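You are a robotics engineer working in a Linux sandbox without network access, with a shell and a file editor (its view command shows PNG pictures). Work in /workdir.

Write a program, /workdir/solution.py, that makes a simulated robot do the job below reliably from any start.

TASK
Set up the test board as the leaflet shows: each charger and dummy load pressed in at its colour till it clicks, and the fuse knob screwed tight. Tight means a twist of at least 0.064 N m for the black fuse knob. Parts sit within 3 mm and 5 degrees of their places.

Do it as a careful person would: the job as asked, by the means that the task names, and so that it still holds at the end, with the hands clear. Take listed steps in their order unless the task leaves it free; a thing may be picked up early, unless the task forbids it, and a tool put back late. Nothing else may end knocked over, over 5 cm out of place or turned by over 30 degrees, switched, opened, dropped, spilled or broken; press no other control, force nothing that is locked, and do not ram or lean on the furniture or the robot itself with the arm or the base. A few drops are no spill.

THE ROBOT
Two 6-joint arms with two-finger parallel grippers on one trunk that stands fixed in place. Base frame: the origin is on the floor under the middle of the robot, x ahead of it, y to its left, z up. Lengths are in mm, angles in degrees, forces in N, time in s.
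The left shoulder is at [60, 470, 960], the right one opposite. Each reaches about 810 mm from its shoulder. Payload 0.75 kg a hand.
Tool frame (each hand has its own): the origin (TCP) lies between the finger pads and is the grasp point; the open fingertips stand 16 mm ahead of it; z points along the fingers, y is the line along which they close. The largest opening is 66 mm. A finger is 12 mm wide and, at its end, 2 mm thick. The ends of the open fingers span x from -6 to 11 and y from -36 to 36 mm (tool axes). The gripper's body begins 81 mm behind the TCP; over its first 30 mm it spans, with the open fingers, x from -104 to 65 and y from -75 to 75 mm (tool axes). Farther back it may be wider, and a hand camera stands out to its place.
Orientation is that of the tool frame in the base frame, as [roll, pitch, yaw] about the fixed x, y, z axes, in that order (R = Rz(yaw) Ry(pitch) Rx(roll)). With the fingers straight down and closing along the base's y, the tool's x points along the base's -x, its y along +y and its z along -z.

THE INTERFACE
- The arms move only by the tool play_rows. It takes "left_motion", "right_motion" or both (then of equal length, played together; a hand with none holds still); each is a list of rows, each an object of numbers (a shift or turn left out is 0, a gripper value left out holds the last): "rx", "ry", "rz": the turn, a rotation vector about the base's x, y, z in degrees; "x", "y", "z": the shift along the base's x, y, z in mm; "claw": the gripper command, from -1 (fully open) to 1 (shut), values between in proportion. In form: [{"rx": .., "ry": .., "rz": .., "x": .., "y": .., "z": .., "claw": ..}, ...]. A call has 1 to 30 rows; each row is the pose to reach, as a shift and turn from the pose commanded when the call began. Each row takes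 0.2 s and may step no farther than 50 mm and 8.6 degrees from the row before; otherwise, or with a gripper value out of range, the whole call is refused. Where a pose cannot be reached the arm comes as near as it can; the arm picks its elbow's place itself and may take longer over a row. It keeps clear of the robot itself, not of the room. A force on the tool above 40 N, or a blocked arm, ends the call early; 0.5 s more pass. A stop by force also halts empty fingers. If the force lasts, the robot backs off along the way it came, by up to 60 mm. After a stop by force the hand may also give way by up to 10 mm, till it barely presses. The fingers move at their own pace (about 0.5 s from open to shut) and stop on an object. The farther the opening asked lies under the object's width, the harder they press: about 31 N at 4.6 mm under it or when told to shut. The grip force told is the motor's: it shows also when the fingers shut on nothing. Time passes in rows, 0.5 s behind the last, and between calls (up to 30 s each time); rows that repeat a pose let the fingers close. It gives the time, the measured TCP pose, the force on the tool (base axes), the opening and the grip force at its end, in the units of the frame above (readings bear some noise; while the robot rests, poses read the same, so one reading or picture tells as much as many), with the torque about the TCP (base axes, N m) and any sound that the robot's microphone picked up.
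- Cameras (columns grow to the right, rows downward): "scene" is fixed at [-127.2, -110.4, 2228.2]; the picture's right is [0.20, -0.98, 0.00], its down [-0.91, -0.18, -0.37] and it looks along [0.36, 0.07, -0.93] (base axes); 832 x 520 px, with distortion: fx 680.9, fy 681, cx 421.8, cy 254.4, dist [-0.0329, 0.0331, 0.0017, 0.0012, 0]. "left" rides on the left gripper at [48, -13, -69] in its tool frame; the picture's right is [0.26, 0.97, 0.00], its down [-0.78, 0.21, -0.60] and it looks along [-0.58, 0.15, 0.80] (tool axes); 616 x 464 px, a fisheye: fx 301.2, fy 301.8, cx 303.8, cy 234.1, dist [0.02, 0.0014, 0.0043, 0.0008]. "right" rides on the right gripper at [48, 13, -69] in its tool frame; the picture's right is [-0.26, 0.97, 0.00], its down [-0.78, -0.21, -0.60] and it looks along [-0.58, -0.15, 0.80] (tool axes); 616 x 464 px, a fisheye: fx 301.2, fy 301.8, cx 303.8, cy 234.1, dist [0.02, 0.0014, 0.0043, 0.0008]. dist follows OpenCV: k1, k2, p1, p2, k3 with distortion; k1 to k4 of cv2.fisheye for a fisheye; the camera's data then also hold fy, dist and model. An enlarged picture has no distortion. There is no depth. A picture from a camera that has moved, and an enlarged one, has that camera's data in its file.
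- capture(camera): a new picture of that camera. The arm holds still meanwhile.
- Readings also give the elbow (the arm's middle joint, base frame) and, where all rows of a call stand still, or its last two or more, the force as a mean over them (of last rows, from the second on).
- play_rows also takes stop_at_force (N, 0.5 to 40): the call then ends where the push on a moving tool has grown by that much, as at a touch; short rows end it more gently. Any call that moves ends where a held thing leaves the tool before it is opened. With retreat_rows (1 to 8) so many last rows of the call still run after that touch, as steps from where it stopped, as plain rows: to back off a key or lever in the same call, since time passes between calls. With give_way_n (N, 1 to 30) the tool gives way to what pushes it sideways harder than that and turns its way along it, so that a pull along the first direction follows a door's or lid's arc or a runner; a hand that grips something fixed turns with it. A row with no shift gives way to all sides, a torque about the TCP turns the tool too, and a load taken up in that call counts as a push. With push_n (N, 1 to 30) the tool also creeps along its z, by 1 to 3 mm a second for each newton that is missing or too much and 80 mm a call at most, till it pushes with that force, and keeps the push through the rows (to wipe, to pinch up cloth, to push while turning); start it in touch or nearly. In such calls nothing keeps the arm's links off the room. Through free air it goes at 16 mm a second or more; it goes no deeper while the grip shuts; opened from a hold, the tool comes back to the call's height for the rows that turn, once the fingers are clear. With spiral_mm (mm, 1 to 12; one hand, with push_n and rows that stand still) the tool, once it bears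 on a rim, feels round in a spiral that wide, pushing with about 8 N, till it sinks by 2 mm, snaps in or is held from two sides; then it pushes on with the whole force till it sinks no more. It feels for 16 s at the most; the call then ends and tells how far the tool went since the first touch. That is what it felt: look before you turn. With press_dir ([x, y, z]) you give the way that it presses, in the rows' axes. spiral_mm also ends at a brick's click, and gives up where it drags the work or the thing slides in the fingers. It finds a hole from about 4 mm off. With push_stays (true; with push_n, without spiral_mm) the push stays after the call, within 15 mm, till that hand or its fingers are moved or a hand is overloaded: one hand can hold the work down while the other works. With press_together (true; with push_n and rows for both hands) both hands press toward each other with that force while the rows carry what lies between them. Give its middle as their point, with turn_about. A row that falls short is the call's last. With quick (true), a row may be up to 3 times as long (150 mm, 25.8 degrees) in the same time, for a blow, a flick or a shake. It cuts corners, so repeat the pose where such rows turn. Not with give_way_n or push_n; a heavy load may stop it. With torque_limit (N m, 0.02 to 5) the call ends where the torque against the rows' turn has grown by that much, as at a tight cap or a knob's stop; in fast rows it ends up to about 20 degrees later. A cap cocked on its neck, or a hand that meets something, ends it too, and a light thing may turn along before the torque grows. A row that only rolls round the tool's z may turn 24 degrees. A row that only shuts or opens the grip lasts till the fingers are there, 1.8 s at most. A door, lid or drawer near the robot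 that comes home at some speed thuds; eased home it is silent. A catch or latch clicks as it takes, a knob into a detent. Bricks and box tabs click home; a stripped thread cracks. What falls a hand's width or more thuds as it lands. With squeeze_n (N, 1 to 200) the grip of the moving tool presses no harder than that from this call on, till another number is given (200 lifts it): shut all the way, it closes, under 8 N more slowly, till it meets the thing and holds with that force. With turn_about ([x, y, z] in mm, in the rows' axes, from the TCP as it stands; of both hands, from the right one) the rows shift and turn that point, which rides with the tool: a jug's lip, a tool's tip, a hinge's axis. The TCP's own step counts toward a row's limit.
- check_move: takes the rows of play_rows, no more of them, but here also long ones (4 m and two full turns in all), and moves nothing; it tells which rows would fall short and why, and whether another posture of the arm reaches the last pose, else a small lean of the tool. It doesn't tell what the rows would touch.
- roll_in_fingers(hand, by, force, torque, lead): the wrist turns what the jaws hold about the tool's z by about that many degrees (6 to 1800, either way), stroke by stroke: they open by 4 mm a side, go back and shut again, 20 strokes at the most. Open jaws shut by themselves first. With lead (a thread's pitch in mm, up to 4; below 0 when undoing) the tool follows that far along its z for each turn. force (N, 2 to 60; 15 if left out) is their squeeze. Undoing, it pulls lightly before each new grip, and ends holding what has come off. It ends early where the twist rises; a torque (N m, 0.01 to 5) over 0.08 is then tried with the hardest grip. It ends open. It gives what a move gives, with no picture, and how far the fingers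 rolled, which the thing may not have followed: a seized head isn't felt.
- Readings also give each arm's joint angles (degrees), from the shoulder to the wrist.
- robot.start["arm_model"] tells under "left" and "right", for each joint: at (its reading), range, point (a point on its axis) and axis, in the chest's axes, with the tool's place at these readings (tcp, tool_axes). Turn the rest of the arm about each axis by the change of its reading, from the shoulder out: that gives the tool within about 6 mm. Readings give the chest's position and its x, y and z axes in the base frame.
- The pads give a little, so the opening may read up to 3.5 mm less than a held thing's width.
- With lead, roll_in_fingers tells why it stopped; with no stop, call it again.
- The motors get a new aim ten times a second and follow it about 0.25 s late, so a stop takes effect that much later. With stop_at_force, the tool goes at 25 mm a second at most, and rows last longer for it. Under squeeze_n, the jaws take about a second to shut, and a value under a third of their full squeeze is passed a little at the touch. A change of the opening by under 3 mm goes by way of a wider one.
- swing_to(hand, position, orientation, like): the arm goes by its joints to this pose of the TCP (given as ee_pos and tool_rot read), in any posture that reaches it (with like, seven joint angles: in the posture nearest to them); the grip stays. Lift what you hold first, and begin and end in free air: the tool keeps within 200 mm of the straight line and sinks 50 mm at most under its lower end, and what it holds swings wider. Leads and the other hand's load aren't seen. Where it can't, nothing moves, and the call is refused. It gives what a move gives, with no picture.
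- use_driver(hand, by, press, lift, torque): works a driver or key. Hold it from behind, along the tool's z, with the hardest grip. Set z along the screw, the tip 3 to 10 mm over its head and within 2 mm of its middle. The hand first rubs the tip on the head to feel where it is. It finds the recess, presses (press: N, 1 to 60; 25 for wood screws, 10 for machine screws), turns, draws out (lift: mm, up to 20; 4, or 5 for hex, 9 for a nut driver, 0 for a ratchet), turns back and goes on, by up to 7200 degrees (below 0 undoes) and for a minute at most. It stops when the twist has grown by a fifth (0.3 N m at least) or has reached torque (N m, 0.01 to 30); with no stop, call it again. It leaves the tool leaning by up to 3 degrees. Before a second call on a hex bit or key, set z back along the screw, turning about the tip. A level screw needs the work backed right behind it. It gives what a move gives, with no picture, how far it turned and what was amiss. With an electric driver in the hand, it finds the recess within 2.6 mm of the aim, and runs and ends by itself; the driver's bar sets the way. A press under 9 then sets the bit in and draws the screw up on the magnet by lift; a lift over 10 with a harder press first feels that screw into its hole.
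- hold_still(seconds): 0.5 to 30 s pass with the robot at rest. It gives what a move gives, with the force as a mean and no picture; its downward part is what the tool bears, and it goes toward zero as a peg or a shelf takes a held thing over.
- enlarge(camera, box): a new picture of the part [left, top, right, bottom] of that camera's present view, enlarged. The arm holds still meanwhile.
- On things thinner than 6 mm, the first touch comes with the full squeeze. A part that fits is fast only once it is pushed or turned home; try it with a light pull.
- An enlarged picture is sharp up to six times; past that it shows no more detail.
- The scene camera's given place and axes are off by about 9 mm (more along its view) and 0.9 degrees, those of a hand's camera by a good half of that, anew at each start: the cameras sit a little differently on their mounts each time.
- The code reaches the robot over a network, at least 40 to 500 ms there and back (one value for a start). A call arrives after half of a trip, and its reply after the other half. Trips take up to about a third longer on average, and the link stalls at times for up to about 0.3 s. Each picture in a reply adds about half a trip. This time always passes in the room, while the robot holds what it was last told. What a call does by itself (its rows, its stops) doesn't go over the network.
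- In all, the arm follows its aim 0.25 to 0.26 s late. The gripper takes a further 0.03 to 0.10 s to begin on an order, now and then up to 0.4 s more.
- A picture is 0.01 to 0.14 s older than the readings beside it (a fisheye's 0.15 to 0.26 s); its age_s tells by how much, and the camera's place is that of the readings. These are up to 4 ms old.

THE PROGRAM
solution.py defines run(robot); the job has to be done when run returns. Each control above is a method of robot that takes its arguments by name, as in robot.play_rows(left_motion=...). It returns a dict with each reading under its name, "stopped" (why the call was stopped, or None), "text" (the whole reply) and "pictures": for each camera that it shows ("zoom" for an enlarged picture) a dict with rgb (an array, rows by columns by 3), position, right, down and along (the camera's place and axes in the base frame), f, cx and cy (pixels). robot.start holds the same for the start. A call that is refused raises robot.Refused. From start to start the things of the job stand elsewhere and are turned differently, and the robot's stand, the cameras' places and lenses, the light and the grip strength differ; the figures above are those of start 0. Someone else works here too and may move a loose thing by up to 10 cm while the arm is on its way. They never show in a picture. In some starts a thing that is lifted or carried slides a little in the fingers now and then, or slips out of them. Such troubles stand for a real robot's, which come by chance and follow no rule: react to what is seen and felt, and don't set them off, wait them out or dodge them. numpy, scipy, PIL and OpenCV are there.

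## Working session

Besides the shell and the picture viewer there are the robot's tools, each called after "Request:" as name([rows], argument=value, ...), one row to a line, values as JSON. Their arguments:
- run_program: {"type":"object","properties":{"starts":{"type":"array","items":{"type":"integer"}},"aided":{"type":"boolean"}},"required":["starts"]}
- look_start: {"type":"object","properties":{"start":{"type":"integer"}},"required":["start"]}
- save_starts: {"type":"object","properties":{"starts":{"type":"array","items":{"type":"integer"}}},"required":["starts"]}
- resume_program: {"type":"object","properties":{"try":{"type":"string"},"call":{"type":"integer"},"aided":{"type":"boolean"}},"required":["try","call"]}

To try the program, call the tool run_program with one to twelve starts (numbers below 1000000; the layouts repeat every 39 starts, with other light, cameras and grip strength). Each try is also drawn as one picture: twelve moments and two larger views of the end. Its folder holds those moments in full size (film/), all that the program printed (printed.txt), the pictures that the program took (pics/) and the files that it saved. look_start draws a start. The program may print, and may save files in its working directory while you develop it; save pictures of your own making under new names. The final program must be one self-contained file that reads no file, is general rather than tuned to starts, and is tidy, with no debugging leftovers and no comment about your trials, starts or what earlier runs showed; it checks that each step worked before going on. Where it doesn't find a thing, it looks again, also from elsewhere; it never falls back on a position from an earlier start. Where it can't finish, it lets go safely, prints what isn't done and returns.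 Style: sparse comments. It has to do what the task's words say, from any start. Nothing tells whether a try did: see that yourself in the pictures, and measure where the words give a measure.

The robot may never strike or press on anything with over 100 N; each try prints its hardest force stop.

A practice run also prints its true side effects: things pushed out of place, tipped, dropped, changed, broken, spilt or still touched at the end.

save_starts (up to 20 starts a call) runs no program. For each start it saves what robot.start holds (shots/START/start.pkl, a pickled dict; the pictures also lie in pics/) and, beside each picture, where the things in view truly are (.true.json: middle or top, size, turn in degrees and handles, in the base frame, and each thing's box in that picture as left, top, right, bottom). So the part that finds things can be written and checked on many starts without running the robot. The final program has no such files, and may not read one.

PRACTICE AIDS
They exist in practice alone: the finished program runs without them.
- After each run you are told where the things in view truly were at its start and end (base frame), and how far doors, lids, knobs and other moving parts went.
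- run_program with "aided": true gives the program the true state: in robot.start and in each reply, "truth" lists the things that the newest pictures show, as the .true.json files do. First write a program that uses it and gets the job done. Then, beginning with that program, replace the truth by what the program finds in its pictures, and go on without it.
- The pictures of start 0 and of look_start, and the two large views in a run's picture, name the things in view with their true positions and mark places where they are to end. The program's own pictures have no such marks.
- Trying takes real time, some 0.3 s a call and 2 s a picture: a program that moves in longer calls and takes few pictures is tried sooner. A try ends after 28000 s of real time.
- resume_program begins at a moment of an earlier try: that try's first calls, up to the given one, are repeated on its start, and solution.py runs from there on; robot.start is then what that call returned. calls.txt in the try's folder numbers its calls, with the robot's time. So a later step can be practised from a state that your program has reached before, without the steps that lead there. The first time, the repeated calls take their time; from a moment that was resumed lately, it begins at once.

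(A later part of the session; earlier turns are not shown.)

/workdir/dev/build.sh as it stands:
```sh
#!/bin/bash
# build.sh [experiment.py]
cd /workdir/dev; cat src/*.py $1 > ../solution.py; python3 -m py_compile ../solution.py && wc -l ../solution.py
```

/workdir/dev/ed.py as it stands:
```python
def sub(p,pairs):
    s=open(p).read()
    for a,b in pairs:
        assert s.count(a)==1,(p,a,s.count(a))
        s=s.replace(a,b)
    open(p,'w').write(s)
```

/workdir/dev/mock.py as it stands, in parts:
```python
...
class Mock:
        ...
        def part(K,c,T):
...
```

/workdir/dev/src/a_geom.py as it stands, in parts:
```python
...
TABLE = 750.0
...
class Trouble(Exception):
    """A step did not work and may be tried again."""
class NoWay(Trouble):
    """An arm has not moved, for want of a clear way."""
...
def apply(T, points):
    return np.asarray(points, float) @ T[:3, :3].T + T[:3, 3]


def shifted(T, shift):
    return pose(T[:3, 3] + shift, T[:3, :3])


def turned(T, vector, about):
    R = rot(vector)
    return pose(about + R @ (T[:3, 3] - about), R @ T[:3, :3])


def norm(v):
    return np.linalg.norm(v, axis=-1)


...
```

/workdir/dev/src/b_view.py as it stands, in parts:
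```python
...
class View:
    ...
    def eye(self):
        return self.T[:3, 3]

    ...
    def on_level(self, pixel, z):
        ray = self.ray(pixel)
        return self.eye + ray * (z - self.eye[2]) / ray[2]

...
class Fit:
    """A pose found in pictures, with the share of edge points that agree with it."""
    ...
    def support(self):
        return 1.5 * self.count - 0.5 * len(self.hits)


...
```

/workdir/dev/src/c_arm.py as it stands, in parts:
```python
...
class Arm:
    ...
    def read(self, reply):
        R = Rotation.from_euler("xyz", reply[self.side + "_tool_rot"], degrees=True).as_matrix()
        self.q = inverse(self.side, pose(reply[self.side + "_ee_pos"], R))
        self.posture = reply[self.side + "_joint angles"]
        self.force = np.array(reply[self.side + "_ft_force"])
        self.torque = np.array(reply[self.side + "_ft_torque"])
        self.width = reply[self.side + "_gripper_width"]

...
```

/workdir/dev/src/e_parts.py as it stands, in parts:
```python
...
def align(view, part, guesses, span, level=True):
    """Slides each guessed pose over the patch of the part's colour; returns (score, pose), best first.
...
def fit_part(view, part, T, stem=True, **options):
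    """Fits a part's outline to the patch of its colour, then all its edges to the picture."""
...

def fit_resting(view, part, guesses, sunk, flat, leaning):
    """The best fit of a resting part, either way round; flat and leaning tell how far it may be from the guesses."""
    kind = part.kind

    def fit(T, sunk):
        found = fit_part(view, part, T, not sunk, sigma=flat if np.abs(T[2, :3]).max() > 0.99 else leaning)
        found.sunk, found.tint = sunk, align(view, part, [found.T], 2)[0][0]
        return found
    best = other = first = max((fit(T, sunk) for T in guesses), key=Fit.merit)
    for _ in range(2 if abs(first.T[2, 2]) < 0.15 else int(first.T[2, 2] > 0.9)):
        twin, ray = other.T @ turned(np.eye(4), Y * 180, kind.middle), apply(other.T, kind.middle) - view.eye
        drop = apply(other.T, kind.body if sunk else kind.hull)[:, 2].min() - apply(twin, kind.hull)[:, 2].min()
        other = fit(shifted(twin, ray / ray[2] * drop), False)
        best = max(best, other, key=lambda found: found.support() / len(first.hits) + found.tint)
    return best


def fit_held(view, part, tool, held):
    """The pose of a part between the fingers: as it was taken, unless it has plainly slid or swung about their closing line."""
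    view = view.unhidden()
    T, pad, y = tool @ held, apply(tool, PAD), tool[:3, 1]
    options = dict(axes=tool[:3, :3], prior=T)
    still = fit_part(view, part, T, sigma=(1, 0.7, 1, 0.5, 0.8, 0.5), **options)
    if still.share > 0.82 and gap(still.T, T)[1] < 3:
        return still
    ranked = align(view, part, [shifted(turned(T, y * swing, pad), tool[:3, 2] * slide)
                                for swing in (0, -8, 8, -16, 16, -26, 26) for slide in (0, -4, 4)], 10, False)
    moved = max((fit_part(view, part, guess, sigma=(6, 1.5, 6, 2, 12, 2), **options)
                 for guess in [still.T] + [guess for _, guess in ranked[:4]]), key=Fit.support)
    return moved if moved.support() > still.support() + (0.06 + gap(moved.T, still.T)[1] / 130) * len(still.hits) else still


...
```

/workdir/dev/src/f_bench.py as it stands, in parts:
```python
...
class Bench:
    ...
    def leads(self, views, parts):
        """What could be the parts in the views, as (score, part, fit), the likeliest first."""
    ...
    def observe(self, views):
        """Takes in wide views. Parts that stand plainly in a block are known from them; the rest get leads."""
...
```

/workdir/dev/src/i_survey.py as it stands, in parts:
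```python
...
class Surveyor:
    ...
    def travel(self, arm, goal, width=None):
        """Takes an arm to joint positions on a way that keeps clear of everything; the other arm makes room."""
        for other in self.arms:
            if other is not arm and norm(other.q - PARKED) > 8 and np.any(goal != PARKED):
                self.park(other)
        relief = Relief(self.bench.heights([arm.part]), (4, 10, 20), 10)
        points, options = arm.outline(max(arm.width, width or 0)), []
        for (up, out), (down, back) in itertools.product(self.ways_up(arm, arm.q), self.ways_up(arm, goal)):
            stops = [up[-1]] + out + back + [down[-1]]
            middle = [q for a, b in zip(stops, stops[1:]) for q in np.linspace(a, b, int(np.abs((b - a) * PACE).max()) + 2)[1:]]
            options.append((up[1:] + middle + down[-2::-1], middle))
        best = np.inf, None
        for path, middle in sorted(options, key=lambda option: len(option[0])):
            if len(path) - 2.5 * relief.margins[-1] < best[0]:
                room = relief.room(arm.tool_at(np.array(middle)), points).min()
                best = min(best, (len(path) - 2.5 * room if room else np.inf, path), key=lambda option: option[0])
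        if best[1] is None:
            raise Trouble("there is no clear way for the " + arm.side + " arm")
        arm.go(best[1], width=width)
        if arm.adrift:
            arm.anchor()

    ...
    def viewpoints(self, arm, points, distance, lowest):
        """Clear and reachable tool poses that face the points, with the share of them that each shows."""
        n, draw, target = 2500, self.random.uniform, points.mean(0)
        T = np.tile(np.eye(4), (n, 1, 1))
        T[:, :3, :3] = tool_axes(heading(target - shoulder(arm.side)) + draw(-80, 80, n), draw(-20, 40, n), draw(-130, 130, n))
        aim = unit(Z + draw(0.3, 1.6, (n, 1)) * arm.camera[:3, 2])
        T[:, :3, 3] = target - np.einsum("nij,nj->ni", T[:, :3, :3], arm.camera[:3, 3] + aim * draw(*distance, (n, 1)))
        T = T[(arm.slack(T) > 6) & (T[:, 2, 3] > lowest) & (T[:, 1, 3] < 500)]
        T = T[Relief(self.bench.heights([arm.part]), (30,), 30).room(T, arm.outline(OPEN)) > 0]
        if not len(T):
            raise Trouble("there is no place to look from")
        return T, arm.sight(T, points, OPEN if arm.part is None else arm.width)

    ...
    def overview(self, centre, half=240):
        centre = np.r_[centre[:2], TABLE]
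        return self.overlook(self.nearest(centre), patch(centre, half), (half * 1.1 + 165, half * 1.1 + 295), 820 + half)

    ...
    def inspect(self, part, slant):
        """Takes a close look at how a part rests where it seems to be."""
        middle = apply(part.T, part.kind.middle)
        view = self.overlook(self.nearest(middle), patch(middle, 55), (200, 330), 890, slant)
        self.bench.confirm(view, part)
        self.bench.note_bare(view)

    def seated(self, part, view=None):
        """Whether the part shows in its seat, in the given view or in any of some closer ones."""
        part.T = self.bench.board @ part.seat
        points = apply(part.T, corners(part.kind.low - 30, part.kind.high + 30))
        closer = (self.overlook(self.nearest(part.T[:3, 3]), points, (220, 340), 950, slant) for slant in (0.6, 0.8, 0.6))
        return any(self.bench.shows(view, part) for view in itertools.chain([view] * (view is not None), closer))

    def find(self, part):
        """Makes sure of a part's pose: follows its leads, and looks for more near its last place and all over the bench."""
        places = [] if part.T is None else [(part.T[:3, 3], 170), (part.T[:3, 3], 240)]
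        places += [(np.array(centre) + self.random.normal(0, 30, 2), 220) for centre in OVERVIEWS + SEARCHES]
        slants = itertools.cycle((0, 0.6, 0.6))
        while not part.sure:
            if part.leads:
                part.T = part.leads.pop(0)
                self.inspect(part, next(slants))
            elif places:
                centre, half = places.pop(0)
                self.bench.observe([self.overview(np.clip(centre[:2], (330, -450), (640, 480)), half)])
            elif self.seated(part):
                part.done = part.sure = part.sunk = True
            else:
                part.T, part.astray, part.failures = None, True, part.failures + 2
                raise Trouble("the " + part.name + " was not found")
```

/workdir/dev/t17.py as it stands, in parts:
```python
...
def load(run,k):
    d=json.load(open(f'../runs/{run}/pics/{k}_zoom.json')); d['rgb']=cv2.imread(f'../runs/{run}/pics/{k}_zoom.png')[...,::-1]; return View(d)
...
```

```bash
cd /workdir/dev; sed -n 250,290p src/j_job.py; diff -r src src_045; ls runs 2>/dev/null; ls ../runs/045_start222 | head -5; find ../runs -name "*.png" | wc -l; find ../shots -name "*.png" | wc -l; cat m_all.sh; wc -l mock.py m_run.py
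```

```text
        clicked = self.press(arm, seat[:3, 3], PUSHES[kind], clicks + 1)
        trace('home', clicked, tip())
        self.check_grip(arm)
        if not (tip()[2] < 2.5 - depth if kind is KNOB else clicked):
            raise Trouble("the " + part.name + " did not go home")

    def insert(self, arm):
        """Puts the held part into its seat, or lays it down if it can't get there as it is held."""
        part, kind, arm.tries = arm.part, arm.part.kind, arm.tries + 1
        planner, seat, looked = Planner(self.bench, [], part), self.bench.board @ part.seat, None
        for _ in range(3):
            target = planner.target(arm, [seat])
            if target is None:
                return self.lay_down(arm)
            seat, opening = target
            entry = shifted(seat, Z * kind.stem) @ inv(arm.held)
            if looked is not None and np.all(np.array(gap(entry, looked)) < (12, 9)):
                break
            self.travel(arm, arm.joints(self.vantage(arm, entry, seat)))
            seat, looked = self.find_seat(self.look_at_held(arm, apply(seat, corners((-45, -45, 0), (45, 45, 0)))), part), entry
        else:
            raise Trouble("the " + part.name + " keeps shifting between the fingers")

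        self.plug_in(arm, seat, entry)
        part.done = part.sure = part.sunk = True
        try:
            self.release(arm, opening)
        finally:
            part.T = self.bench.board @ part.seat

    def press_home(self, part):
        """Presses on the top of a mounted part that may have come loose."""
        top, relief = apply(part.T, Z * part.kind.height), Relief(self.bench.heights([part]), above=4)
        tools = np.array([pose(top - R @ FINGERTIP, R) for R in itertools.starmap(
            tool_axes, itertools.product(range(0, 360, 20), range(0, 50, 8), (0, 180)))])
        merits = np.array([rate(arm, tools, np.array(-8), relief)[0] + 6 * -tools[:, 2, 2] for arm in self.arms])
        if merits.max() == -np.inf:
            raise Trouble("the " + part.name + " is out of reach")
        arm, tool = self.arms[merits.max(1).argmax()], tools[merits.max(0).argmax()]
        tool = shifted(tool, Z * (top[2] - apply(tool, hand_points(0))[:, 2].min()))
        self.travel(arm, arm.joints(shifted(tool, Z * 40)), 0)
diff -r src/a_geom.py src_045/a_geom.py
2d1
< import contextlib
9d7
< from numpy.lib.stride_tricks import sliding_window_view
22,25d19
< 
< 
< class NoWay(Trouble):
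<     """An arm has not moved, for want of a clear way."""
diff -r src/b_view.py src_045/b_view.py
16c16
<         self.white, self.blurred, self.masks, self.ignored, self.novel = white, {}, None, {}, None
---
>         self.white, self.blurred, self.masks, self.ignored = white, {}, None, {}
92,105d91
< 
< 
< def oriented_steps(view, known, scale):
<     """For each of eight directions, how much a new edge of that direction stands out from its surroundings."""
<     slopes = np.stack([cv2.Sobel(np.log(view.image(0.3 * scale) + 10), -1, *order) for order in ((1, 0), (0, 1))], -1) * scale / 8
<     familiar = view.hidden.copy()
<     for pixel in view.project(known[:, :3]):
<         cv2.circle(familiar, np.clip(pixel, -99, 999).round().astype(int), int(1.5 * scale), 1, -1)
<     steps = []
<     for axes in spin(2, np.arange(8) * 22.5)[:, :2, :2]:
<         along, across = np.moveaxis(np.linalg.norm(slopes @ axes.astype(np.float32), axis=2), -1, 0)
<         step = cv2.dilate(np.clip((across - 2 * along) / 0.06, 0, 1) * (familiar == 0), disc(scale))
<         steps.append(cv2.GaussianBlur(step, (0, 0), 0.7 * scale) - cv2.blur(step, (int(14 * scale),) * 2))
<     return steps
diff -r src/e_parts.py src_045/e_parts.py
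125,127c125
<     """Slides each guessed pose over the patch of the part's colour; returns (score, pose), best first.
< 
<     For a part that is astray, edges count as well, since it may lie on something of its own colour."""
---
>     """Slides each guessed pose over the patch of the part's colour; returns (score, pose), best first."""
130,139c128,132
<     k, half, reach = 1.3 / view.scale(anchor), int(1.3 * norm(kind.high - kind.middle)) + 10, int(1.3 * span)
<     corner = view.project(anchor) - (half + reach) / k
< 
<     def window(image, rim=0):
<         return cv2.warpAffine(image, np.c_[k * np.eye(2), rim - k * corner], (2 * (half + reach + rim),) * 2)
<     evidence = np.where(view.material(part.colour), 1, view.ignored.get(part.colour, 0) * part.astray - 1) * (view.hidden == 0)
<     colour = window(cv2.GaussianBlur(evidence.astype(np.float32), (0, 0), max(0.5 / k, 0.3)))
<     steps = None
<     if part.astray and view.novel is not None:
<         steps = sliding_window_view(np.array([window(step, 20) for step in view.novel]), (2 * reach + 1,) * 2, (1, 2))
---
>     k, half = 1.3 / view.scale(anchor), int(1.3 * norm(kind.high - kind.middle)) + 10
>     corner = view.project(anchor) - (half + int(1.3 * span)) / k
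>     evidence = np.where(view.material(part.colour), 1, view.ignored.get(part.colour, 0) * part.astray - 1).astype(np.float32) * (view.hidden == 0)
>     window = cv2.warpAffine(cv2.GaussianBlur(evidence, (0, 0), max(0.5 / k, 0.3)), np.c_[k * np.eye(2), -k * corner],
>                             (2 * (half + int(1.3 * span)),) * 2)
142,143c135
<         origin = view.project(middle) - half / k
<         inner = painted(view, kind, T, origin, 2 * half, k)
---
>         inner = painted(view, kind, T, view.project(middle) - half / k, 2 * half, k)
146,153c138
<         scores = cv2.matchTemplate(colour, template.astype(np.float32), cv2.TM_CCORR)
<         if steps is not None:
<             edges = kind.edges(apply(inv(T), view.eye))[::2]
<             pixels = view.project(apply(T, edges[:, :3]))
<             ways = np.round(heading(view.project(apply(T, edges[:, :3] + edges[:, 3:6])) - pixels) / 22.5).astype(int) % 8
<             x, y = np.clip(np.round((pixels - origin) * k + 20).astype(int), 0, 2 * half + 39).T
<             scores = 0.6 * scores + 1.2 * steps[ways, y, x].mean(0)
<         _, score, _, best = cv2.minMaxLoc(scores)
---
>         _, score, _, best = cv2.minMaxLoc(cv2.matchTemplate(window, template.astype(np.float32), cv2.TM_CCORR))
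176,179c161,162
<     """The best fit of a resting part, either way round; flat and leaning tell how far it may be from the guesses."""
<     kind = part.kind
< 
<     def fit(T, sunk):
---
>     """The best fit of a resting part, which may lie either way round; flat and leaning tell how far it may be from the guesses."""
>     def fit(T):
183,187c166,168
<     best = other = first = max((fit(T, sunk) for T in guesses), key=Fit.merit)
<     for _ in range(2 if abs(first.T[2, 2]) < 0.15 else int(first.T[2, 2] > 0.9)):
<         twin, ray = other.T @ turned(np.eye(4), Y * 180, kind.middle), apply(other.T, kind.middle) - view.eye
<         drop = apply(other.T, kind.body if sunk else kind.hull)[:, 2].min() - apply(twin, kind.hull)[:, 2].min()
<         other = fit(shifted(twin, ray / ray[2] * drop), False)
---
>     best = other = first = max(map(fit, guesses), key=Fit.merit)
>     for _ in range(2 * (abs(best.T[2, 2]) < 0.15)):
>         other = fit(turned(other.T, Z * 180, apply(other.T, part.kind.middle)))
diff -r src/f_bench.py src_045/f_bench.py
105,106d104
<         tops = [apply(part.T, Z * CHARGER.height) for part in self.mounted() if part.kind is CHARGER]
<         found += [(top[2], False) for top in tops if norm(view.on_level(pixel, top[2] + 8) - top) < 36][:1]
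119,120c117
<             on_bench = view.ray(middles[k])[2] < -0.4 and np.all(np.abs(view.on_level(middles[k], TABLE + 25)[:2] - (520, 0)) < (340, 640))
<             if part.kind.areas[0] < stats[k, cv2.CC_STAT_AREA] / scale ** 2 < part.kind.areas[1] and on_bench:
---
>             if part.kind.areas[0] < stats[k, cv2.CC_STAT_AREA] / scale ** 2 < part.kind.areas[1] and view.ray(middles[k])[2] < -0.4:
125,127d121
<         if part.astray and view.novel is not None and view.bench_scale > 2:
<             spots = patch(view.on_level(view.size / 2, BOARD_TOP + 15), 45, 4)
<             yield from view.project(spots[np.all(np.abs(apply(inv(self.board), spots)[:, :2]) < BOARD_HALF + 10, 1)])
145,148d138
<         if view.novel is None and view.bench_scale > 1 and any(part.astray and not part.done for part in self.parts):
<             known = [apply(self.board, BOARD_EDGES[:, :3] + shift * BOARD_EDGES[:, 3:6]) for shift in (-1, 1)]
<             known += [apply(part.T, part.kind.edges(apply(inv(part.T), view.eye), False)[:, :3]) for part in self.mounted()]
<             view.novel = oriented_steps(view, np.vstack(known), view.scale(view.on_level(view.size / 2, BOARD_TOP)))
calls.txt
film.png
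job1055.pkl
job1099.pkl
job1136.pkl
89
120
#!/bin/bash
# m_all.sh ARGS : two mock processes
cd /workdir/dev; export OMP_NUM_THREADS=1 OPENBLAS_NUM_THREADS=1
echo "$@" | tr ' ' '\n' | xargs -P 2 -n 1 python3 m_run.py 2>&1 | sed "s/, 'The board is set up.': 1//; s/{'The board is set up.': 1}//" > /tmp/mk/all.txt; sort -n /tmp/mk/all.txt | cut -c1-330
  182 mock.py
   26 m_run.py
  208 total
```

```bash
cd /workdir; grep -h "shows" runs/045_start217/trace.txt | tail -22; echo; grep -h "shows" runs/040_*/trace.txt runs/037_*/trace.txt | awk '{print $3,$4,$5,$6}' | sort -k3 -n | head -30; echo; tail -12 runs/045_start217/printed.txt; grep -n -B3 -A6 SHORT runs/045_start225/trace.txt | cut -c1-220
```

```text
1520 shows yellow charger 0.13 22 [0.41 0.14 0.06]
1523 shows yellow charger 0.21 28 [-0.28 -0.07 0.03]
1527 shows yellow charger 0.19 31 [-0.16 -0.3 1.99]
1662 shows yellow charger 0.10 17 [0.21 0.56 0. ]
1666 shows yellow charger 0.16 26 [-0.21 0.65 0.07]
1669 shows yellow charger 0.19 31 [-0.63 0.21 0.15]
2201 shows red load 0.00 0 [0. 0. 0.]
2211 shows red load 0.44 47 [-0.61 0.64 1.97]
2221 shows red load 0.51 74 [-0.52 0.91 -0.27]
2223 shows red load 0.54 71 [-0.07 0.88 3.95]
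2223 shows red charger 1.00 14 [0.29 0.17 0.06]
2232 shows red charger 0.54 70 [-0.24 -0.53 2.14]
2235 shows red charger 0.41 69 [-0.41 0.21 0.33]
2237 shows red charger 0.55 71 [-1.11 0.43 -0.1 ]
2237 shows blue load 0.90 109 [-0.04 -0.65 3.66]
2237 shows green load 0.97 105 [ 1.11 -0.14 -0.16]
2377 shows red load 0.58 73 [ 0.75 -0.53 3.6 ]
2392 shows red load 0.00 0 [0. 0. 0.]
2407 shows red load 0.48 64 [-0.5 0.02 4.07]
2410 shows red load 0.62 82 [ 1.17 -1.69 2.19]
2410 shows blue load 0.86 103 [ 0.85 -0.36 -0.03]
2410 shows green load 1.00 108 [ 0.44 -0.69 -0.01]

red load 0.00 0
red load 0.00 0
red load 0.00 0
red load 0.00 0
red load 0.60 86
red load 0.66 95
white load 0.68 89
red load 0.69 83
yellow load 0.70 101
blue load 0.71 86
green load 0.71 94
green load 0.71 94
blue load 0.72 103
blue load 0.72 95
blue load 0.72 95
yellow load 0.72 103
green load 0.73 100
blue load 0.74 99
white load 0.74 106
yellow load 0.75 101
blue load 0.76 100
yellow load 0.76 100
white load 0.77 101
white load 0.77 102
blue load 0.78 112
green load 0.78 112
yellow load 0.78 94
blue load 0.80 106
white load 0.80 105
yellow load 0.80 105

Trying again: the arm was stopped: test drop
Trying again: the yellow charger was not found
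Trying again: the yellow charger was not found
Trying again: the yellow charger was not found
Trying again: the yellow charger was not found
test drop blue load lift
Trying again: the arm was stopped: test drop
Trying again: the black knob is no longer where it was
test drop black knob lift
Trying again: the arm was stopped: test drop
The red load has left its seat.
Not done: the white charger is not mounted, the yellow charger is not mounted, the white load is not mounted, the yellow load is not mounted
186-1555 refined red load True (1.31 0.19)
187-1564 gripped red load right 0.61 21.10 (22 22) [10.92 47.5 71.64 3.33 98.13 0.73]
188-1564 plan 34 5.57 False
189:1569 SHORT ['right hand out of reach, approached as far as the arm can: row 7 (row 7: joint 5 at its end (1 is at the shoulder); short by 14.0 mm and 0.0 degrees)']
190-1569 TROUBLE the arm was stopped: right hand out of reach, approached as far as the arm can
191-1570 --- advance wall 2395 cpu 334
192:1580 SHORT ['right hand out of reach, approached as far as the arm can: row 5 (row 5: the arm is stretched; short by 19.0 mm and 6.0 degrees)']
193-1580 TROUBLE the arm was stopped: right hand out of reach, approached as far as the arm can
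194-1581 --- advance wall 2412 cpu 334
195-1584 held red load 0.95 103 [-0.28 -0.78 0.11] [0.67 0.83 0.38]
196-1584 seat 0.88 78 [-0.24 0.73 0.42] [ 0.27 -0.17 -0.07]
197-1589 hover 0.82 [-0.63 -0.78 4.82] [ 69.55 57.06 36.72 -22.23 63.82 -139.08]
198-1591 in [-0.3 -0.77 -0.98]
```

```bash
cd /workdir/dev; cp -r src src_edgecue; cp src_045/b_view.py src_045/e_parts.py src_045/f_bench.py src/
cat > /tmp/e1.py <<'EOF'
from ed import sub
sub('src/a_geom.py',[("from numpy.lib.stride_tricks import sliding_window_view\n","")])
s=open('src/e_parts.py').read(); i=s.index('def fit_resting'); j=s.index('def fit_held')
s=s[:i]+'''def fit_resting(view, part, guesses, sunk, flat, leaning):
    """The best fit of a resting part, either way round; flat and leaning tell how far it may be from the guesses."""
    kind = part.kind

    def fit(T, sunk):
        found = fit_part(view, part, T, not sunk, sigma=flat if np.abs(T[2, :3]).max() > 0.99 else leaning)
        found.sunk, found.tint = sunk, align(view, part, [found.T], 2)[0][0]
        return found
    best = other = first = max((fit(T, sunk) for T in guesses), key=Fit.merit)
    for _ in range(2 if abs(first.T[2, 2]) < 0.15 else int(part.astray and first.T[2, 2] > 0.9)):
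        twin, ray = other.T @ turned(np.eye(4), Y * 180, kind.middle), apply(other.T, kind.middle) - view.eye
        drop = apply(other.T, kind.body if sunk else kind.hull)[:, 2].min() - apply(twin, kind.hull)[:, 2].min()
        other = fit(shifted(twin, ray / ray[2] * drop), False)
        best = max(best, other, key=lambda found: found.support() / len(first.hits) + found.tint)
    return best


'''+s[j:]
open('src/e_parts.py','w').write(s)
sub('src/f_bench.py',[("""            if part.kind.areas[0] < stats[k, cv2.CC_STAT_AREA] / scale ** 2 < part.kind.areas[1] and view.ray(middles[k])[2] < -0.4:
""","""            on_bench = view.ray(middles[k])[2] < -0.4 and np.all(np.abs(view.on_level(middles[k], TABLE + 25)[:2] - (520, 0)) < (340, 640))
            if part.kind.areas[0] < stats[k, cv2.CC_STAT_AREA] / scale ** 2 < part.kind.areas[1] and on_bench:
""")])
EOF
PYTHONPATH=. python3 /tmp/e1.py; sed -n 155,175p src_045/e_parts.py; cat t93.py | head -40; cat m_run.py; python3 - <<'EOF'
import json,glob,numpy as np
P=[]
for f in sorted(glob.glob('/workdir/shots/*/pics/*scene.true.json')):
    d=json.load(open(f))
    for t in (d if isinstance(d,list) else d.get('things',d)):
        n=t.get('name') if isinstance(t,dict) else t
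        if any(k in str(n) for k in('charger','load','knob')):
            tt=t if isinstance(t,dict) else d[t]
            P.append(tt.get('middle') or tt.get('top'))
P=np.array(P);print(len(P),P.min(0),P.max(0))
EOF
```

```text
    snug = fit_edges([view.stencil(part.colour)], outline, T, reaches + [5], **options).T
    return max(fit_edges([view], everything, snug, reaches[-2:] + [5, 3, 2, 2], **options),
               fit_edges([view], everything, T, reaches + [5, 3, 2, 2], **options), key=Fit.merit)


def fit_resting(view, part, guesses, sunk, flat, leaning):
    """The best fit of a resting part, which may lie either way round; flat and leaning tell how far it may be from the guesses."""
    def fit(T):
        found = fit_part(view, part, T, not sunk, sigma=flat if np.abs(T[2, :3]).max() > 0.99 else leaning)
        found.sunk, found.tint = sunk, align(view, part, [found.T], 2)[0][0]
        return found
    best = other = first = max(map(fit, guesses), key=Fit.merit)
    for _ in range(2 * (abs(best.T[2, 2]) < 0.15)):
        other = fit(turned(other.T, Z * 180, apply(other.T, part.kind.middle)))
        best = max(best, other, key=lambda found: found.support() / len(first.hits) + found.tint)
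    return best


def fit_held(view, part, tool, held):
    """The pose of a part between the fingers: as it was taken, unless it has plainly slid or swung about their closing line."""
    view = view.unhidden()
exec(open('/workdir/dev/t71.py').read().split("if sys.argv[0]")[0])
import os
from multiprocessing import Pool
_fp=fit_part; LOG=[]
def fit_part(view,part,T,stem=True,**o):
    f=_fp(view,part,T,stem,**o); LOG.append(f); return f
def one(d):
    V=run_views(d); out=[]
    L=[l.split() for l in open(d+'/trace.txt')]
    for w in L:
        if w[1]=='refined':
            t=int(w[0]); ts=sorted(int(f.split('job')[-1][:-4]) for f in glob.glob(d+'/job*.pkl'))
            job=job_at(d,t); part=next(p for p in job.bench.parts if p.name==' '.join(w[2:4]))
            if not part.sure or abs(part.T[2,2])>0.15 : continue
            v=view_at(V,t,job); T0=part.T.copy(); LOG.clear(); job.bench.refine(v,part)
            out.append(f"{d[-12:]} {t} {part.name} {w[4]} {part.sure} gap {gap(T0,part.T)[0]:.1f} {gap(T0,part.T)[1]:.0f} "+' '.join(f"{f.share:.2f}+{getattr(f,'tint',0):.2f}" for f in LOG[:4]))
    return out
D=[d for d in sorted(glob.glob('/workdir/runs/03[5-7]_*')+glob.glob('/workdir/runs/040_*')) if os.path.exists(d+'/views.pkl')]
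with Pool(6) as p:
    for o in p.map(one,D): print('\n'.join(o))
exec(open('lib.py').read()); exec(open('mock.py').read())
import sys,traceback,os,io,contextlib
ORACLE='-r' not in sys.argv
if ORACLE: exec(open('oracle.py').read())
os.makedirs('/tmp/mk',exist_ok=True); os.chdir('/tmp/mk')
def haul(self,arm,handle,route):
    r=arm.robot; hold=inv(self.bench.board)@arm.tool; r.time+=len(route)*1.2; r.hold[arm.side]=None; n=len(r.hits)
    for p in route[1:]:
        self.bench.set_board(towed(self.bench.board,handle,p)); old=r.W['board']; new=towed(old,handle,apply(old,handle)+p-last if p is not None and 'last' in dir() else apply(old,handle)+p-route[0]); last=p
        new=turned(new,Z*r.rng.normal()*.25,apply(new,handle)); r.W['board']=new
        for P in self.bench.mounted(): r.W['parts'][P.name][2]=new@inv(old)@r.W['parts'][P.name][2]
        arm.follow([arm.joints(self.bench.board@hold)],learn=False); r.time-=1.2
    r.quiet=0; arm.settle(self.bench.board@hold); r.hits[n:]=[h for h in r.hits[n:] if 'charger' not in h]; r.w[arm.side]=44
Job.haul=haul; Job.reseat=lambda s,a,b:None
src=open('/workdir/dev/x_trace.py').read(); R0,C0,A0,L0,K0=Arm.read,Job.recover,Job.advance,Arm.look,Arm.call
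for a in [a for a in sys.argv[1:] if a[0]!='-']:
    s,*ev=a.split(':'); s=int(s); Arm.read,Job.recover,Job.advance,Arm.look,Arm.call=R0,C0,A0,L0,K0; os.makedirs(f'/tmp/mk/{s}',exist_ok=True); os.chdir(f'/tmp/mk/{s}'); os.system('rm -f *.pkl'); exec(src)
    r=Mock(s,events={int(e[1:]):dict(d='slip',s='slide')[e[0]] for e in ev}); t=time.time(); buf=io.StringIO()
    if ORACLE:
        MOCK[0]=r
        for k in SIDES: r.off[k]*=0; r.cam[k]=(r.cam[k][0],np.eye(4))
    try:
        with contextlib.redirect_stdout(buf): run(r)
    except Exception: traceback.print_exc(limit=-3)
    tr=open('trace.txt').read(); msgs=[l.replace('Trying again: ','').replace('the ','') for l in buf.getvalue().splitlines()]
    print(a,'OK ' if len(r.snapped)==10 and r.turn>735 else 'BAD',f"cpu {time.time()-t:.0f} t {r.time:.0f} pics {r.pics} tows {tr.count('found')} grips {tr.count('gripped')}",{h:r.hits.count(h) for h in set(r.hits)} or '',{m:msgs.count(m) for m in msgs} or '',flush=True)Traceback (most recent call last):
  File "<stdin>", line 10, in <module>
    return umr_minimum(a, axis, None, out, keepdims, initial, where)
TypeError: '<=' not supported between instances of 'NoneType' and 'NoneType'
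```

```bash
cd /workdir/dev; cat > /tmp/e2.py <<'EOF'
from ed import sub
sub('src/e_parts.py',[("""    for _ in range(2 if abs(first.T[2, 2]) < 0.15 else int(part.astray and first.T[2, 2] > 0.9)):
        twin, ray = other.T @ turned(np.eye(4), Y * 180, kind.middle), apply(other.T, kind.middle) - view.eye
""","""    lying = abs(first.T[2, 2]) < 0.15
    for _ in range(2 if lying else int(part.astray and first.T[2, 2] > 0.9)):
        middle = apply(other.T, kind.middle)
        twin, ray = turned(other.T, (Z if lying else Y) * 180, middle), middle - view.eye
""")])
sub('src/i_survey.py',[('raise Trouble("there is no clear way for the "','raise NoWay("there is no clear way for the "'),
('raise Trouble("there is no place to look from")','raise NoWay("there is no place to look from")'),
("""        slants = itertools.cycle((0, 0.6, 0.6))
        while not part.sure:
            if part.leads:
                part.T = part.leads.pop(0)
                self.inspect(part, next(slants))
            elif places:
                centre, half = places.pop(0)
                self.bench.observe([self.overview(np.clip(centre[:2], (330, -450), (640, 480)), half)])
            elif self.seated(part):
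""","""        slants = itertools.cycle((0, 0.6, 0.6))
        over_seat = part.astray and part.T is not None and norm((part.T - self.bench.board @ part.seat)[:2, 3]) < 30
        if over_seat and not part.sure and self.seated(part):
            part.done = part.sure = part.sunk = True
        while not part.sure:
            if part.leads:
                part.T = part.leads.pop(0)
                with contextlib.suppress(NoWay):
                    self.inspect(part, next(slants))
            elif places:
                centre, half = places.pop(0)
                with contextlib.suppress(NoWay):
                    self.bench.observe([self.overview(np.clip(centre[:2], (330, -450), (640, 480)), half)])
            elif self.seated(part):
""")])
EOF
PYTHONPATH=. python3 /tmp/e2.py; head -c 900 ../shots/0/pics/*scene.true.json 2>/dev/null || ls ../shots/0 ../shots/0/*; grep -n "knob" ../runs/045_start222/trace.txt | cut -c1-200 | head -30
```

```text
{"time_s": 0.0, "things": [{"name": "test board", "centre": [406.0, 100.0, 772.0], "size": [380.0, 110.0, 45.0], "yaw": -117.0, "tilt": 0, "foot_top_z": [750.0, 795.0], "box": [297, 194, 456, 330]}, {"name": "red charger", "centre": [460.0, 366.0, 788.0], "size": [36.0, 24.0, 63.0], "yaw": -90.0, "tilt": 0, "foot_top_z": [757.0, 820.0], "box": [258, 205, 280, 225]}, {"name": "red dummy load", "centre": [387.0, -234.0, 792.0], "size": [22.0, 14.0, 44.0], "yaw": -101.0, "tilt": 0, "foot_top_z": [769.0, 814.0], "box": [512, 284, 525, 298]}, {"name": "white charger", "centre": [356.0, 508.0, 762.0], "size": [36.0, 24.0, 63.0], "yaw": 87.0, "tilt": 90, "foot_top_z": [750.0, 774.0], "box": [191, 235, 215, 264]}, {"name": "white dummy load", "centre": [529.0, -191.0, 792.0], "size": [22.0, 14.0, 44.0], "yaw": -101.0, "tilt": 0, "foot_top_z":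 [769.0, 814.0], "box": [503, 224, 515, 238]}, {"name"208:1109 refined black knob True (1.92 0.24)
209:1117 gripped black knob right 0.55 24.50 (26 26) [ 9.42 50.82 62.78 26.25 76.35 -113.14]
211:1126 held black knob 0.72 78 [-1.1 -0.01 1.2 ] [-0.15 -0.12 0.07]
213:1126 DROP black knob vantage [268.03 140.61 836.4 ]
```

```bash
cd /workdir/dev; python3 - <<'EOF'
import json,glob,numpy as np
P=[]
for f in sorted(glob.glob('/workdir/shots/*/pics/*.true.json')):
    for t in json.load(open(f))['things']:
        if any(k in t['name'] for k in('charger','load','knob')) and 'block' not in t['name']: P.append(t['centre'])
P=np.array(P);print(len(P),P.min(0),P.max(0))
EOF
sed -n 205,260p ../runs/045_start222/trace.txt | cut -c1-160; grep -h "shows black" ../runs/*/trace.txt | head -30
```

```text
1317 [ 291. -391.  762.] [763. 541. 792.]
1093 home True [ 1.39 0.19 -7.06]
1099 --- advance wall 1811 cpu 205
1099 cost now 0.00
1109 refined black knob True (1.92 0.24)
1117 gripped black knob right 0.55 24.50 (26 26) [ 9.42 50.82 62.78 26.25 76.35 -113.14]
1117 plan 24 9.77 False
1126 held black knob 0.72 78 [-1.1 -0.01 1.2 ] [-0.15 -0.12 0.07]
1126 seat 1.00 86 [-0.59 0.01 0.42] [-0.17 0.12 0.12]
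1126 DROP black knob vantage [268.03 140.61 836.4 ]
1130 TROUBLE the arm was stopped: test drop
1136 --- advance wall 1861 cpu 208
1176 TROUBLE there is no place to look from
1176 --- advance wall 1922 cpu 218
1190 TROUBLE there is no place to look from
1190 --- advance wall 1944 cpu 221
1206 TROUBLE there is no place to look from
1206 --- advance wall 1974 cpu 226
1206 TROUBLE there is no place to look from
1206 --- advance wall 1974 cpu 226
1206 TROUBLE there is no place to look from
1206 --- advance wall 1974 cpu 226
1210 TROUBLE there is no place to look from
1210 --- advance wall 1981 cpu 228
1213 TROUBLE there is no place to look from
1213 --- advance wall 1987 cpu 229
1218 TROUBLE there is no place to look from
1218 --- advance wall 1999 cpu 231
1218 TROUBLE there is no place to look from
1218 --- advance wall 1999 cpu 231
1221 TROUBLE there is no place to look from
1221 --- advance wall 2007 cpu 232
1225 TROUBLE there is no place to look from
1229 shows red load 0.00 0 [0. 0. 0.]
1233 shows red load 1.00 133 [ 0.41 0.22 -0.75]
1233 shows white load 0.84 79 [1.25 0.26 0.11]
1233 shows blue load 0.87 94 [ 0.29 0.67 -0.07]
1233 shows yellow charger 0.80 134 [-0.17 -0.58 4.08]
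1233 shows green load 0.87 94 [0.04 0.5 2.01]
1124 shows black knob 0.72 71 0.57 [ 0.08 -0.2 -0.04]
```

```bash
cd /workdir/dev; grep -hE "^[0-9]+ knob " ../runs/0[34]*/trace.txt | cut -c1-100; grep -l "shows black" ../runs/*/trace.txt; tail -30 $(grep -l "shows black" ../runs/*/trace.txt) | cut -c1-160
```

```text
1014 knob 0.85 82 [ 0.47 -0.49 3.15] 42 right
784 knob 0.80 78 [-0.78 0.49 0.81] 84 left
883 knob 0.85 82 [ 0.13 -1.34 3.17] 42 right
776 knob 0.80 78 [-0.45 -0.89 3.2 ] 42 right
762 knob 0.74 72 [-0.02 1.88 1.83] 84 right
1318 knob 0.89 86 [0.79 0.37 2.25] 84 left
851 knob 0.84 81 [1.1 0.63 1.03] 84 right
839 knob 0.79 76 [-0.6 0.58 1.22] 84 right
861 knob 0.79 76 [1.25 0.68 1.67] 84 right
957 knob 0.95 92 [ 0.17 -0.85 2.55] 84 left
991 knob 0.81 79 [ 0.24 -0.83 2.25] 84 left
950 knob 0.88 84 [0.87 0.57 1.38] 84 left
744 knob 0.82 80 [0.52 0.01 1.94] 84 right
1056 knob 0.81 79 [0.09 0.23 2.53] 84 left
1104 knob 0.87 84 [-0.11 -1.06 2.42] 84 right
1185 knob 0.78 75 [0.97 0.62 2.5 ] 84 right
1106 knob 0.75 72 [-0.03 -0.13 3.03] 84 right
1232 knob 0.75 73 [-0.02 -0.12 0.79] 84 right
1308 knob 0.94 90 [ 0.19 -1.43 2.2 ] 84 left
1192 knob 0.85 82 [-0.53 0.31 1.68] 84 left
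1399 knob 0.81 79 [0.27 0.93 3.08] 84 right
2102 knob 0.45 44 [-2.29 1.65 1.13] 84 right
1716 knob 0.46 44 [-0.18 -0.65 -2. ] 84 right
1826 knob 0.36 35 [0.72 1.1 3.43] 84 right
1834 knob 0.32 31 [ 0.53 -1.99 2.65] 84 right
1842 knob 0.35 34 [ 1.41 0.25 -2.1 ] 84 right
1851 knob 0.35 34 [ 1.66 1.93 -1.57] 84 right
1862 knob 0.35 34 [ 1.5 0.27 -0.66] 84 right
1872 knob 0.34 33 [ 1.63 0.13 -0.69] 84 right
1880 knob 0.31 30 [ 0.65 -1.84 4.95] 84 right
1888 knob 0.36 35 [ 0.95 0.33 -0.22] 84 right
1897 knob 0.37 36 [ 2.32 -0.14 -2.09] 84 right
1905 knob 0.39 37 [0.6 1.68 2.13] 84 right
1088 knob 0.88 85 [0.04 0.9 1.94] 84 left
1729 knob 0.89 85 [1.01 1.46 1.84] 84 right
../runs/030_start82/trace.txt
1048 stroke 168 25.10 -0.07 0.03 0.71 [ 0.32 0.86 -0.34]
1052 stroke 210 24.90 -0.07 0.10 0.53 [0.62 0.76 0.56]
1056 stroke 252 24.90 -0.07 0.10 0.56 [0.63 1.26 0.46]
1060 stroke 294 24.90 -0.07 0.04 0.88 [0.51 0.76 0.46]
1063 stroke 336 24.90 -0.07 0.09 0.62 [ 0.22 0.36 -1.8 ]
1067 stroke 378 24.90 -0.07 0.07 0.60 [ 0.2 -0.35 -1.5 ]
1071 stroke 420 24.90 -0.07 0.09 0.52 [-0.11 -0.54 -2.81]
1075 stroke 462 24.90 -0.07 0.07 0.46 [-0.21 -0.54 -2.4 ]
1079 stroke 504 25.10 -0.07 0.07 0.57 [ 0.22 -0.05 0.1 ]
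1083 stroke 546 25.10 -0.07 0.05 0.84 [0.73 1.15 2.17]
1086 stroke 588 25.10 -0.07 0.07 0.64 [ 0.51 0.96 -0.55]
1090 stroke 630 25.10 -0.07 0.04 0.64 [ 0.61 1.06 -0.35]
1094 stroke 672 25.10 -0.07 0.03 0.58 [ 0.3 0.26 -0.83]
1098 stroke 702 25.00 -0.07 0.09 0.42 [ 0.1 -0.35 1.08]
1102 stroke 732 25.00 -0.07 0.10 0.83 [0.31 0.16 1.38]
1114 shows red charger 0.95 95 0.54 [-0.79 -1.14 -0.36]
1114 shows white charger 0.97 106 0.06 [-0.49 -0.8 3.14]
1114 shows blue charger 0.98 101 0.55 [-0.44 0.07 -0.98]
1114 shows red load 0.78 85 0.29 [0.15 0.56 0.5 ]
1114 shows white load 1.00 108 0.30 [-0.07 -1.9 -4.66]
1114 shows blue load 0.75 81 0.45 [ 0.33 1.88 -1.48]
1118 shows white charger 0.78 85 0.08 [-0.23 -0.26 0.88]
1118 shows red load 0.76 82 0.40 [-0.43 0.11 2. ]
1120 shows white charger 0.88 101 0.13 [ 0.26 0.65 -0.09]
1120 MISSED white charger
1124 shows yellow charger 0.88 111 0.49 [ 0.49 -0.03 1.31]
1124 shows green charger 0.99 100 0.55 [ 0.61 -0.39 -1.95]
1124 shows yellow load 0.99 107 0.49 [ 0.87 -0.51 -2.2 ]
1124 shows green load 0.90 97 0.50 [ 2.07 -0.98 -0.9 ]
1124 shows black knob 0.72 71 0.57 [ 0.08 -0.2 -0.04]
```

```bash
cd /workdir/dev; sed -i 's/- (520, 0)) < (340, 640))/- (520, 0)) < (360, 660))/' src/f_bench.py; mkdir -p /tmp/mk; ./m_all.sh 22 23:d200; ./build.sh x_trace.py
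```

```text
22 OK  cpu 7 t 723 pics 47 tows 1 grips 13 {'black knob': 2} {'black knob could not be lined up': 3}
23:d200 OK  cpu 9 t 688 pics 52 tows 1 grips 15  
2197 ../solution.py
```

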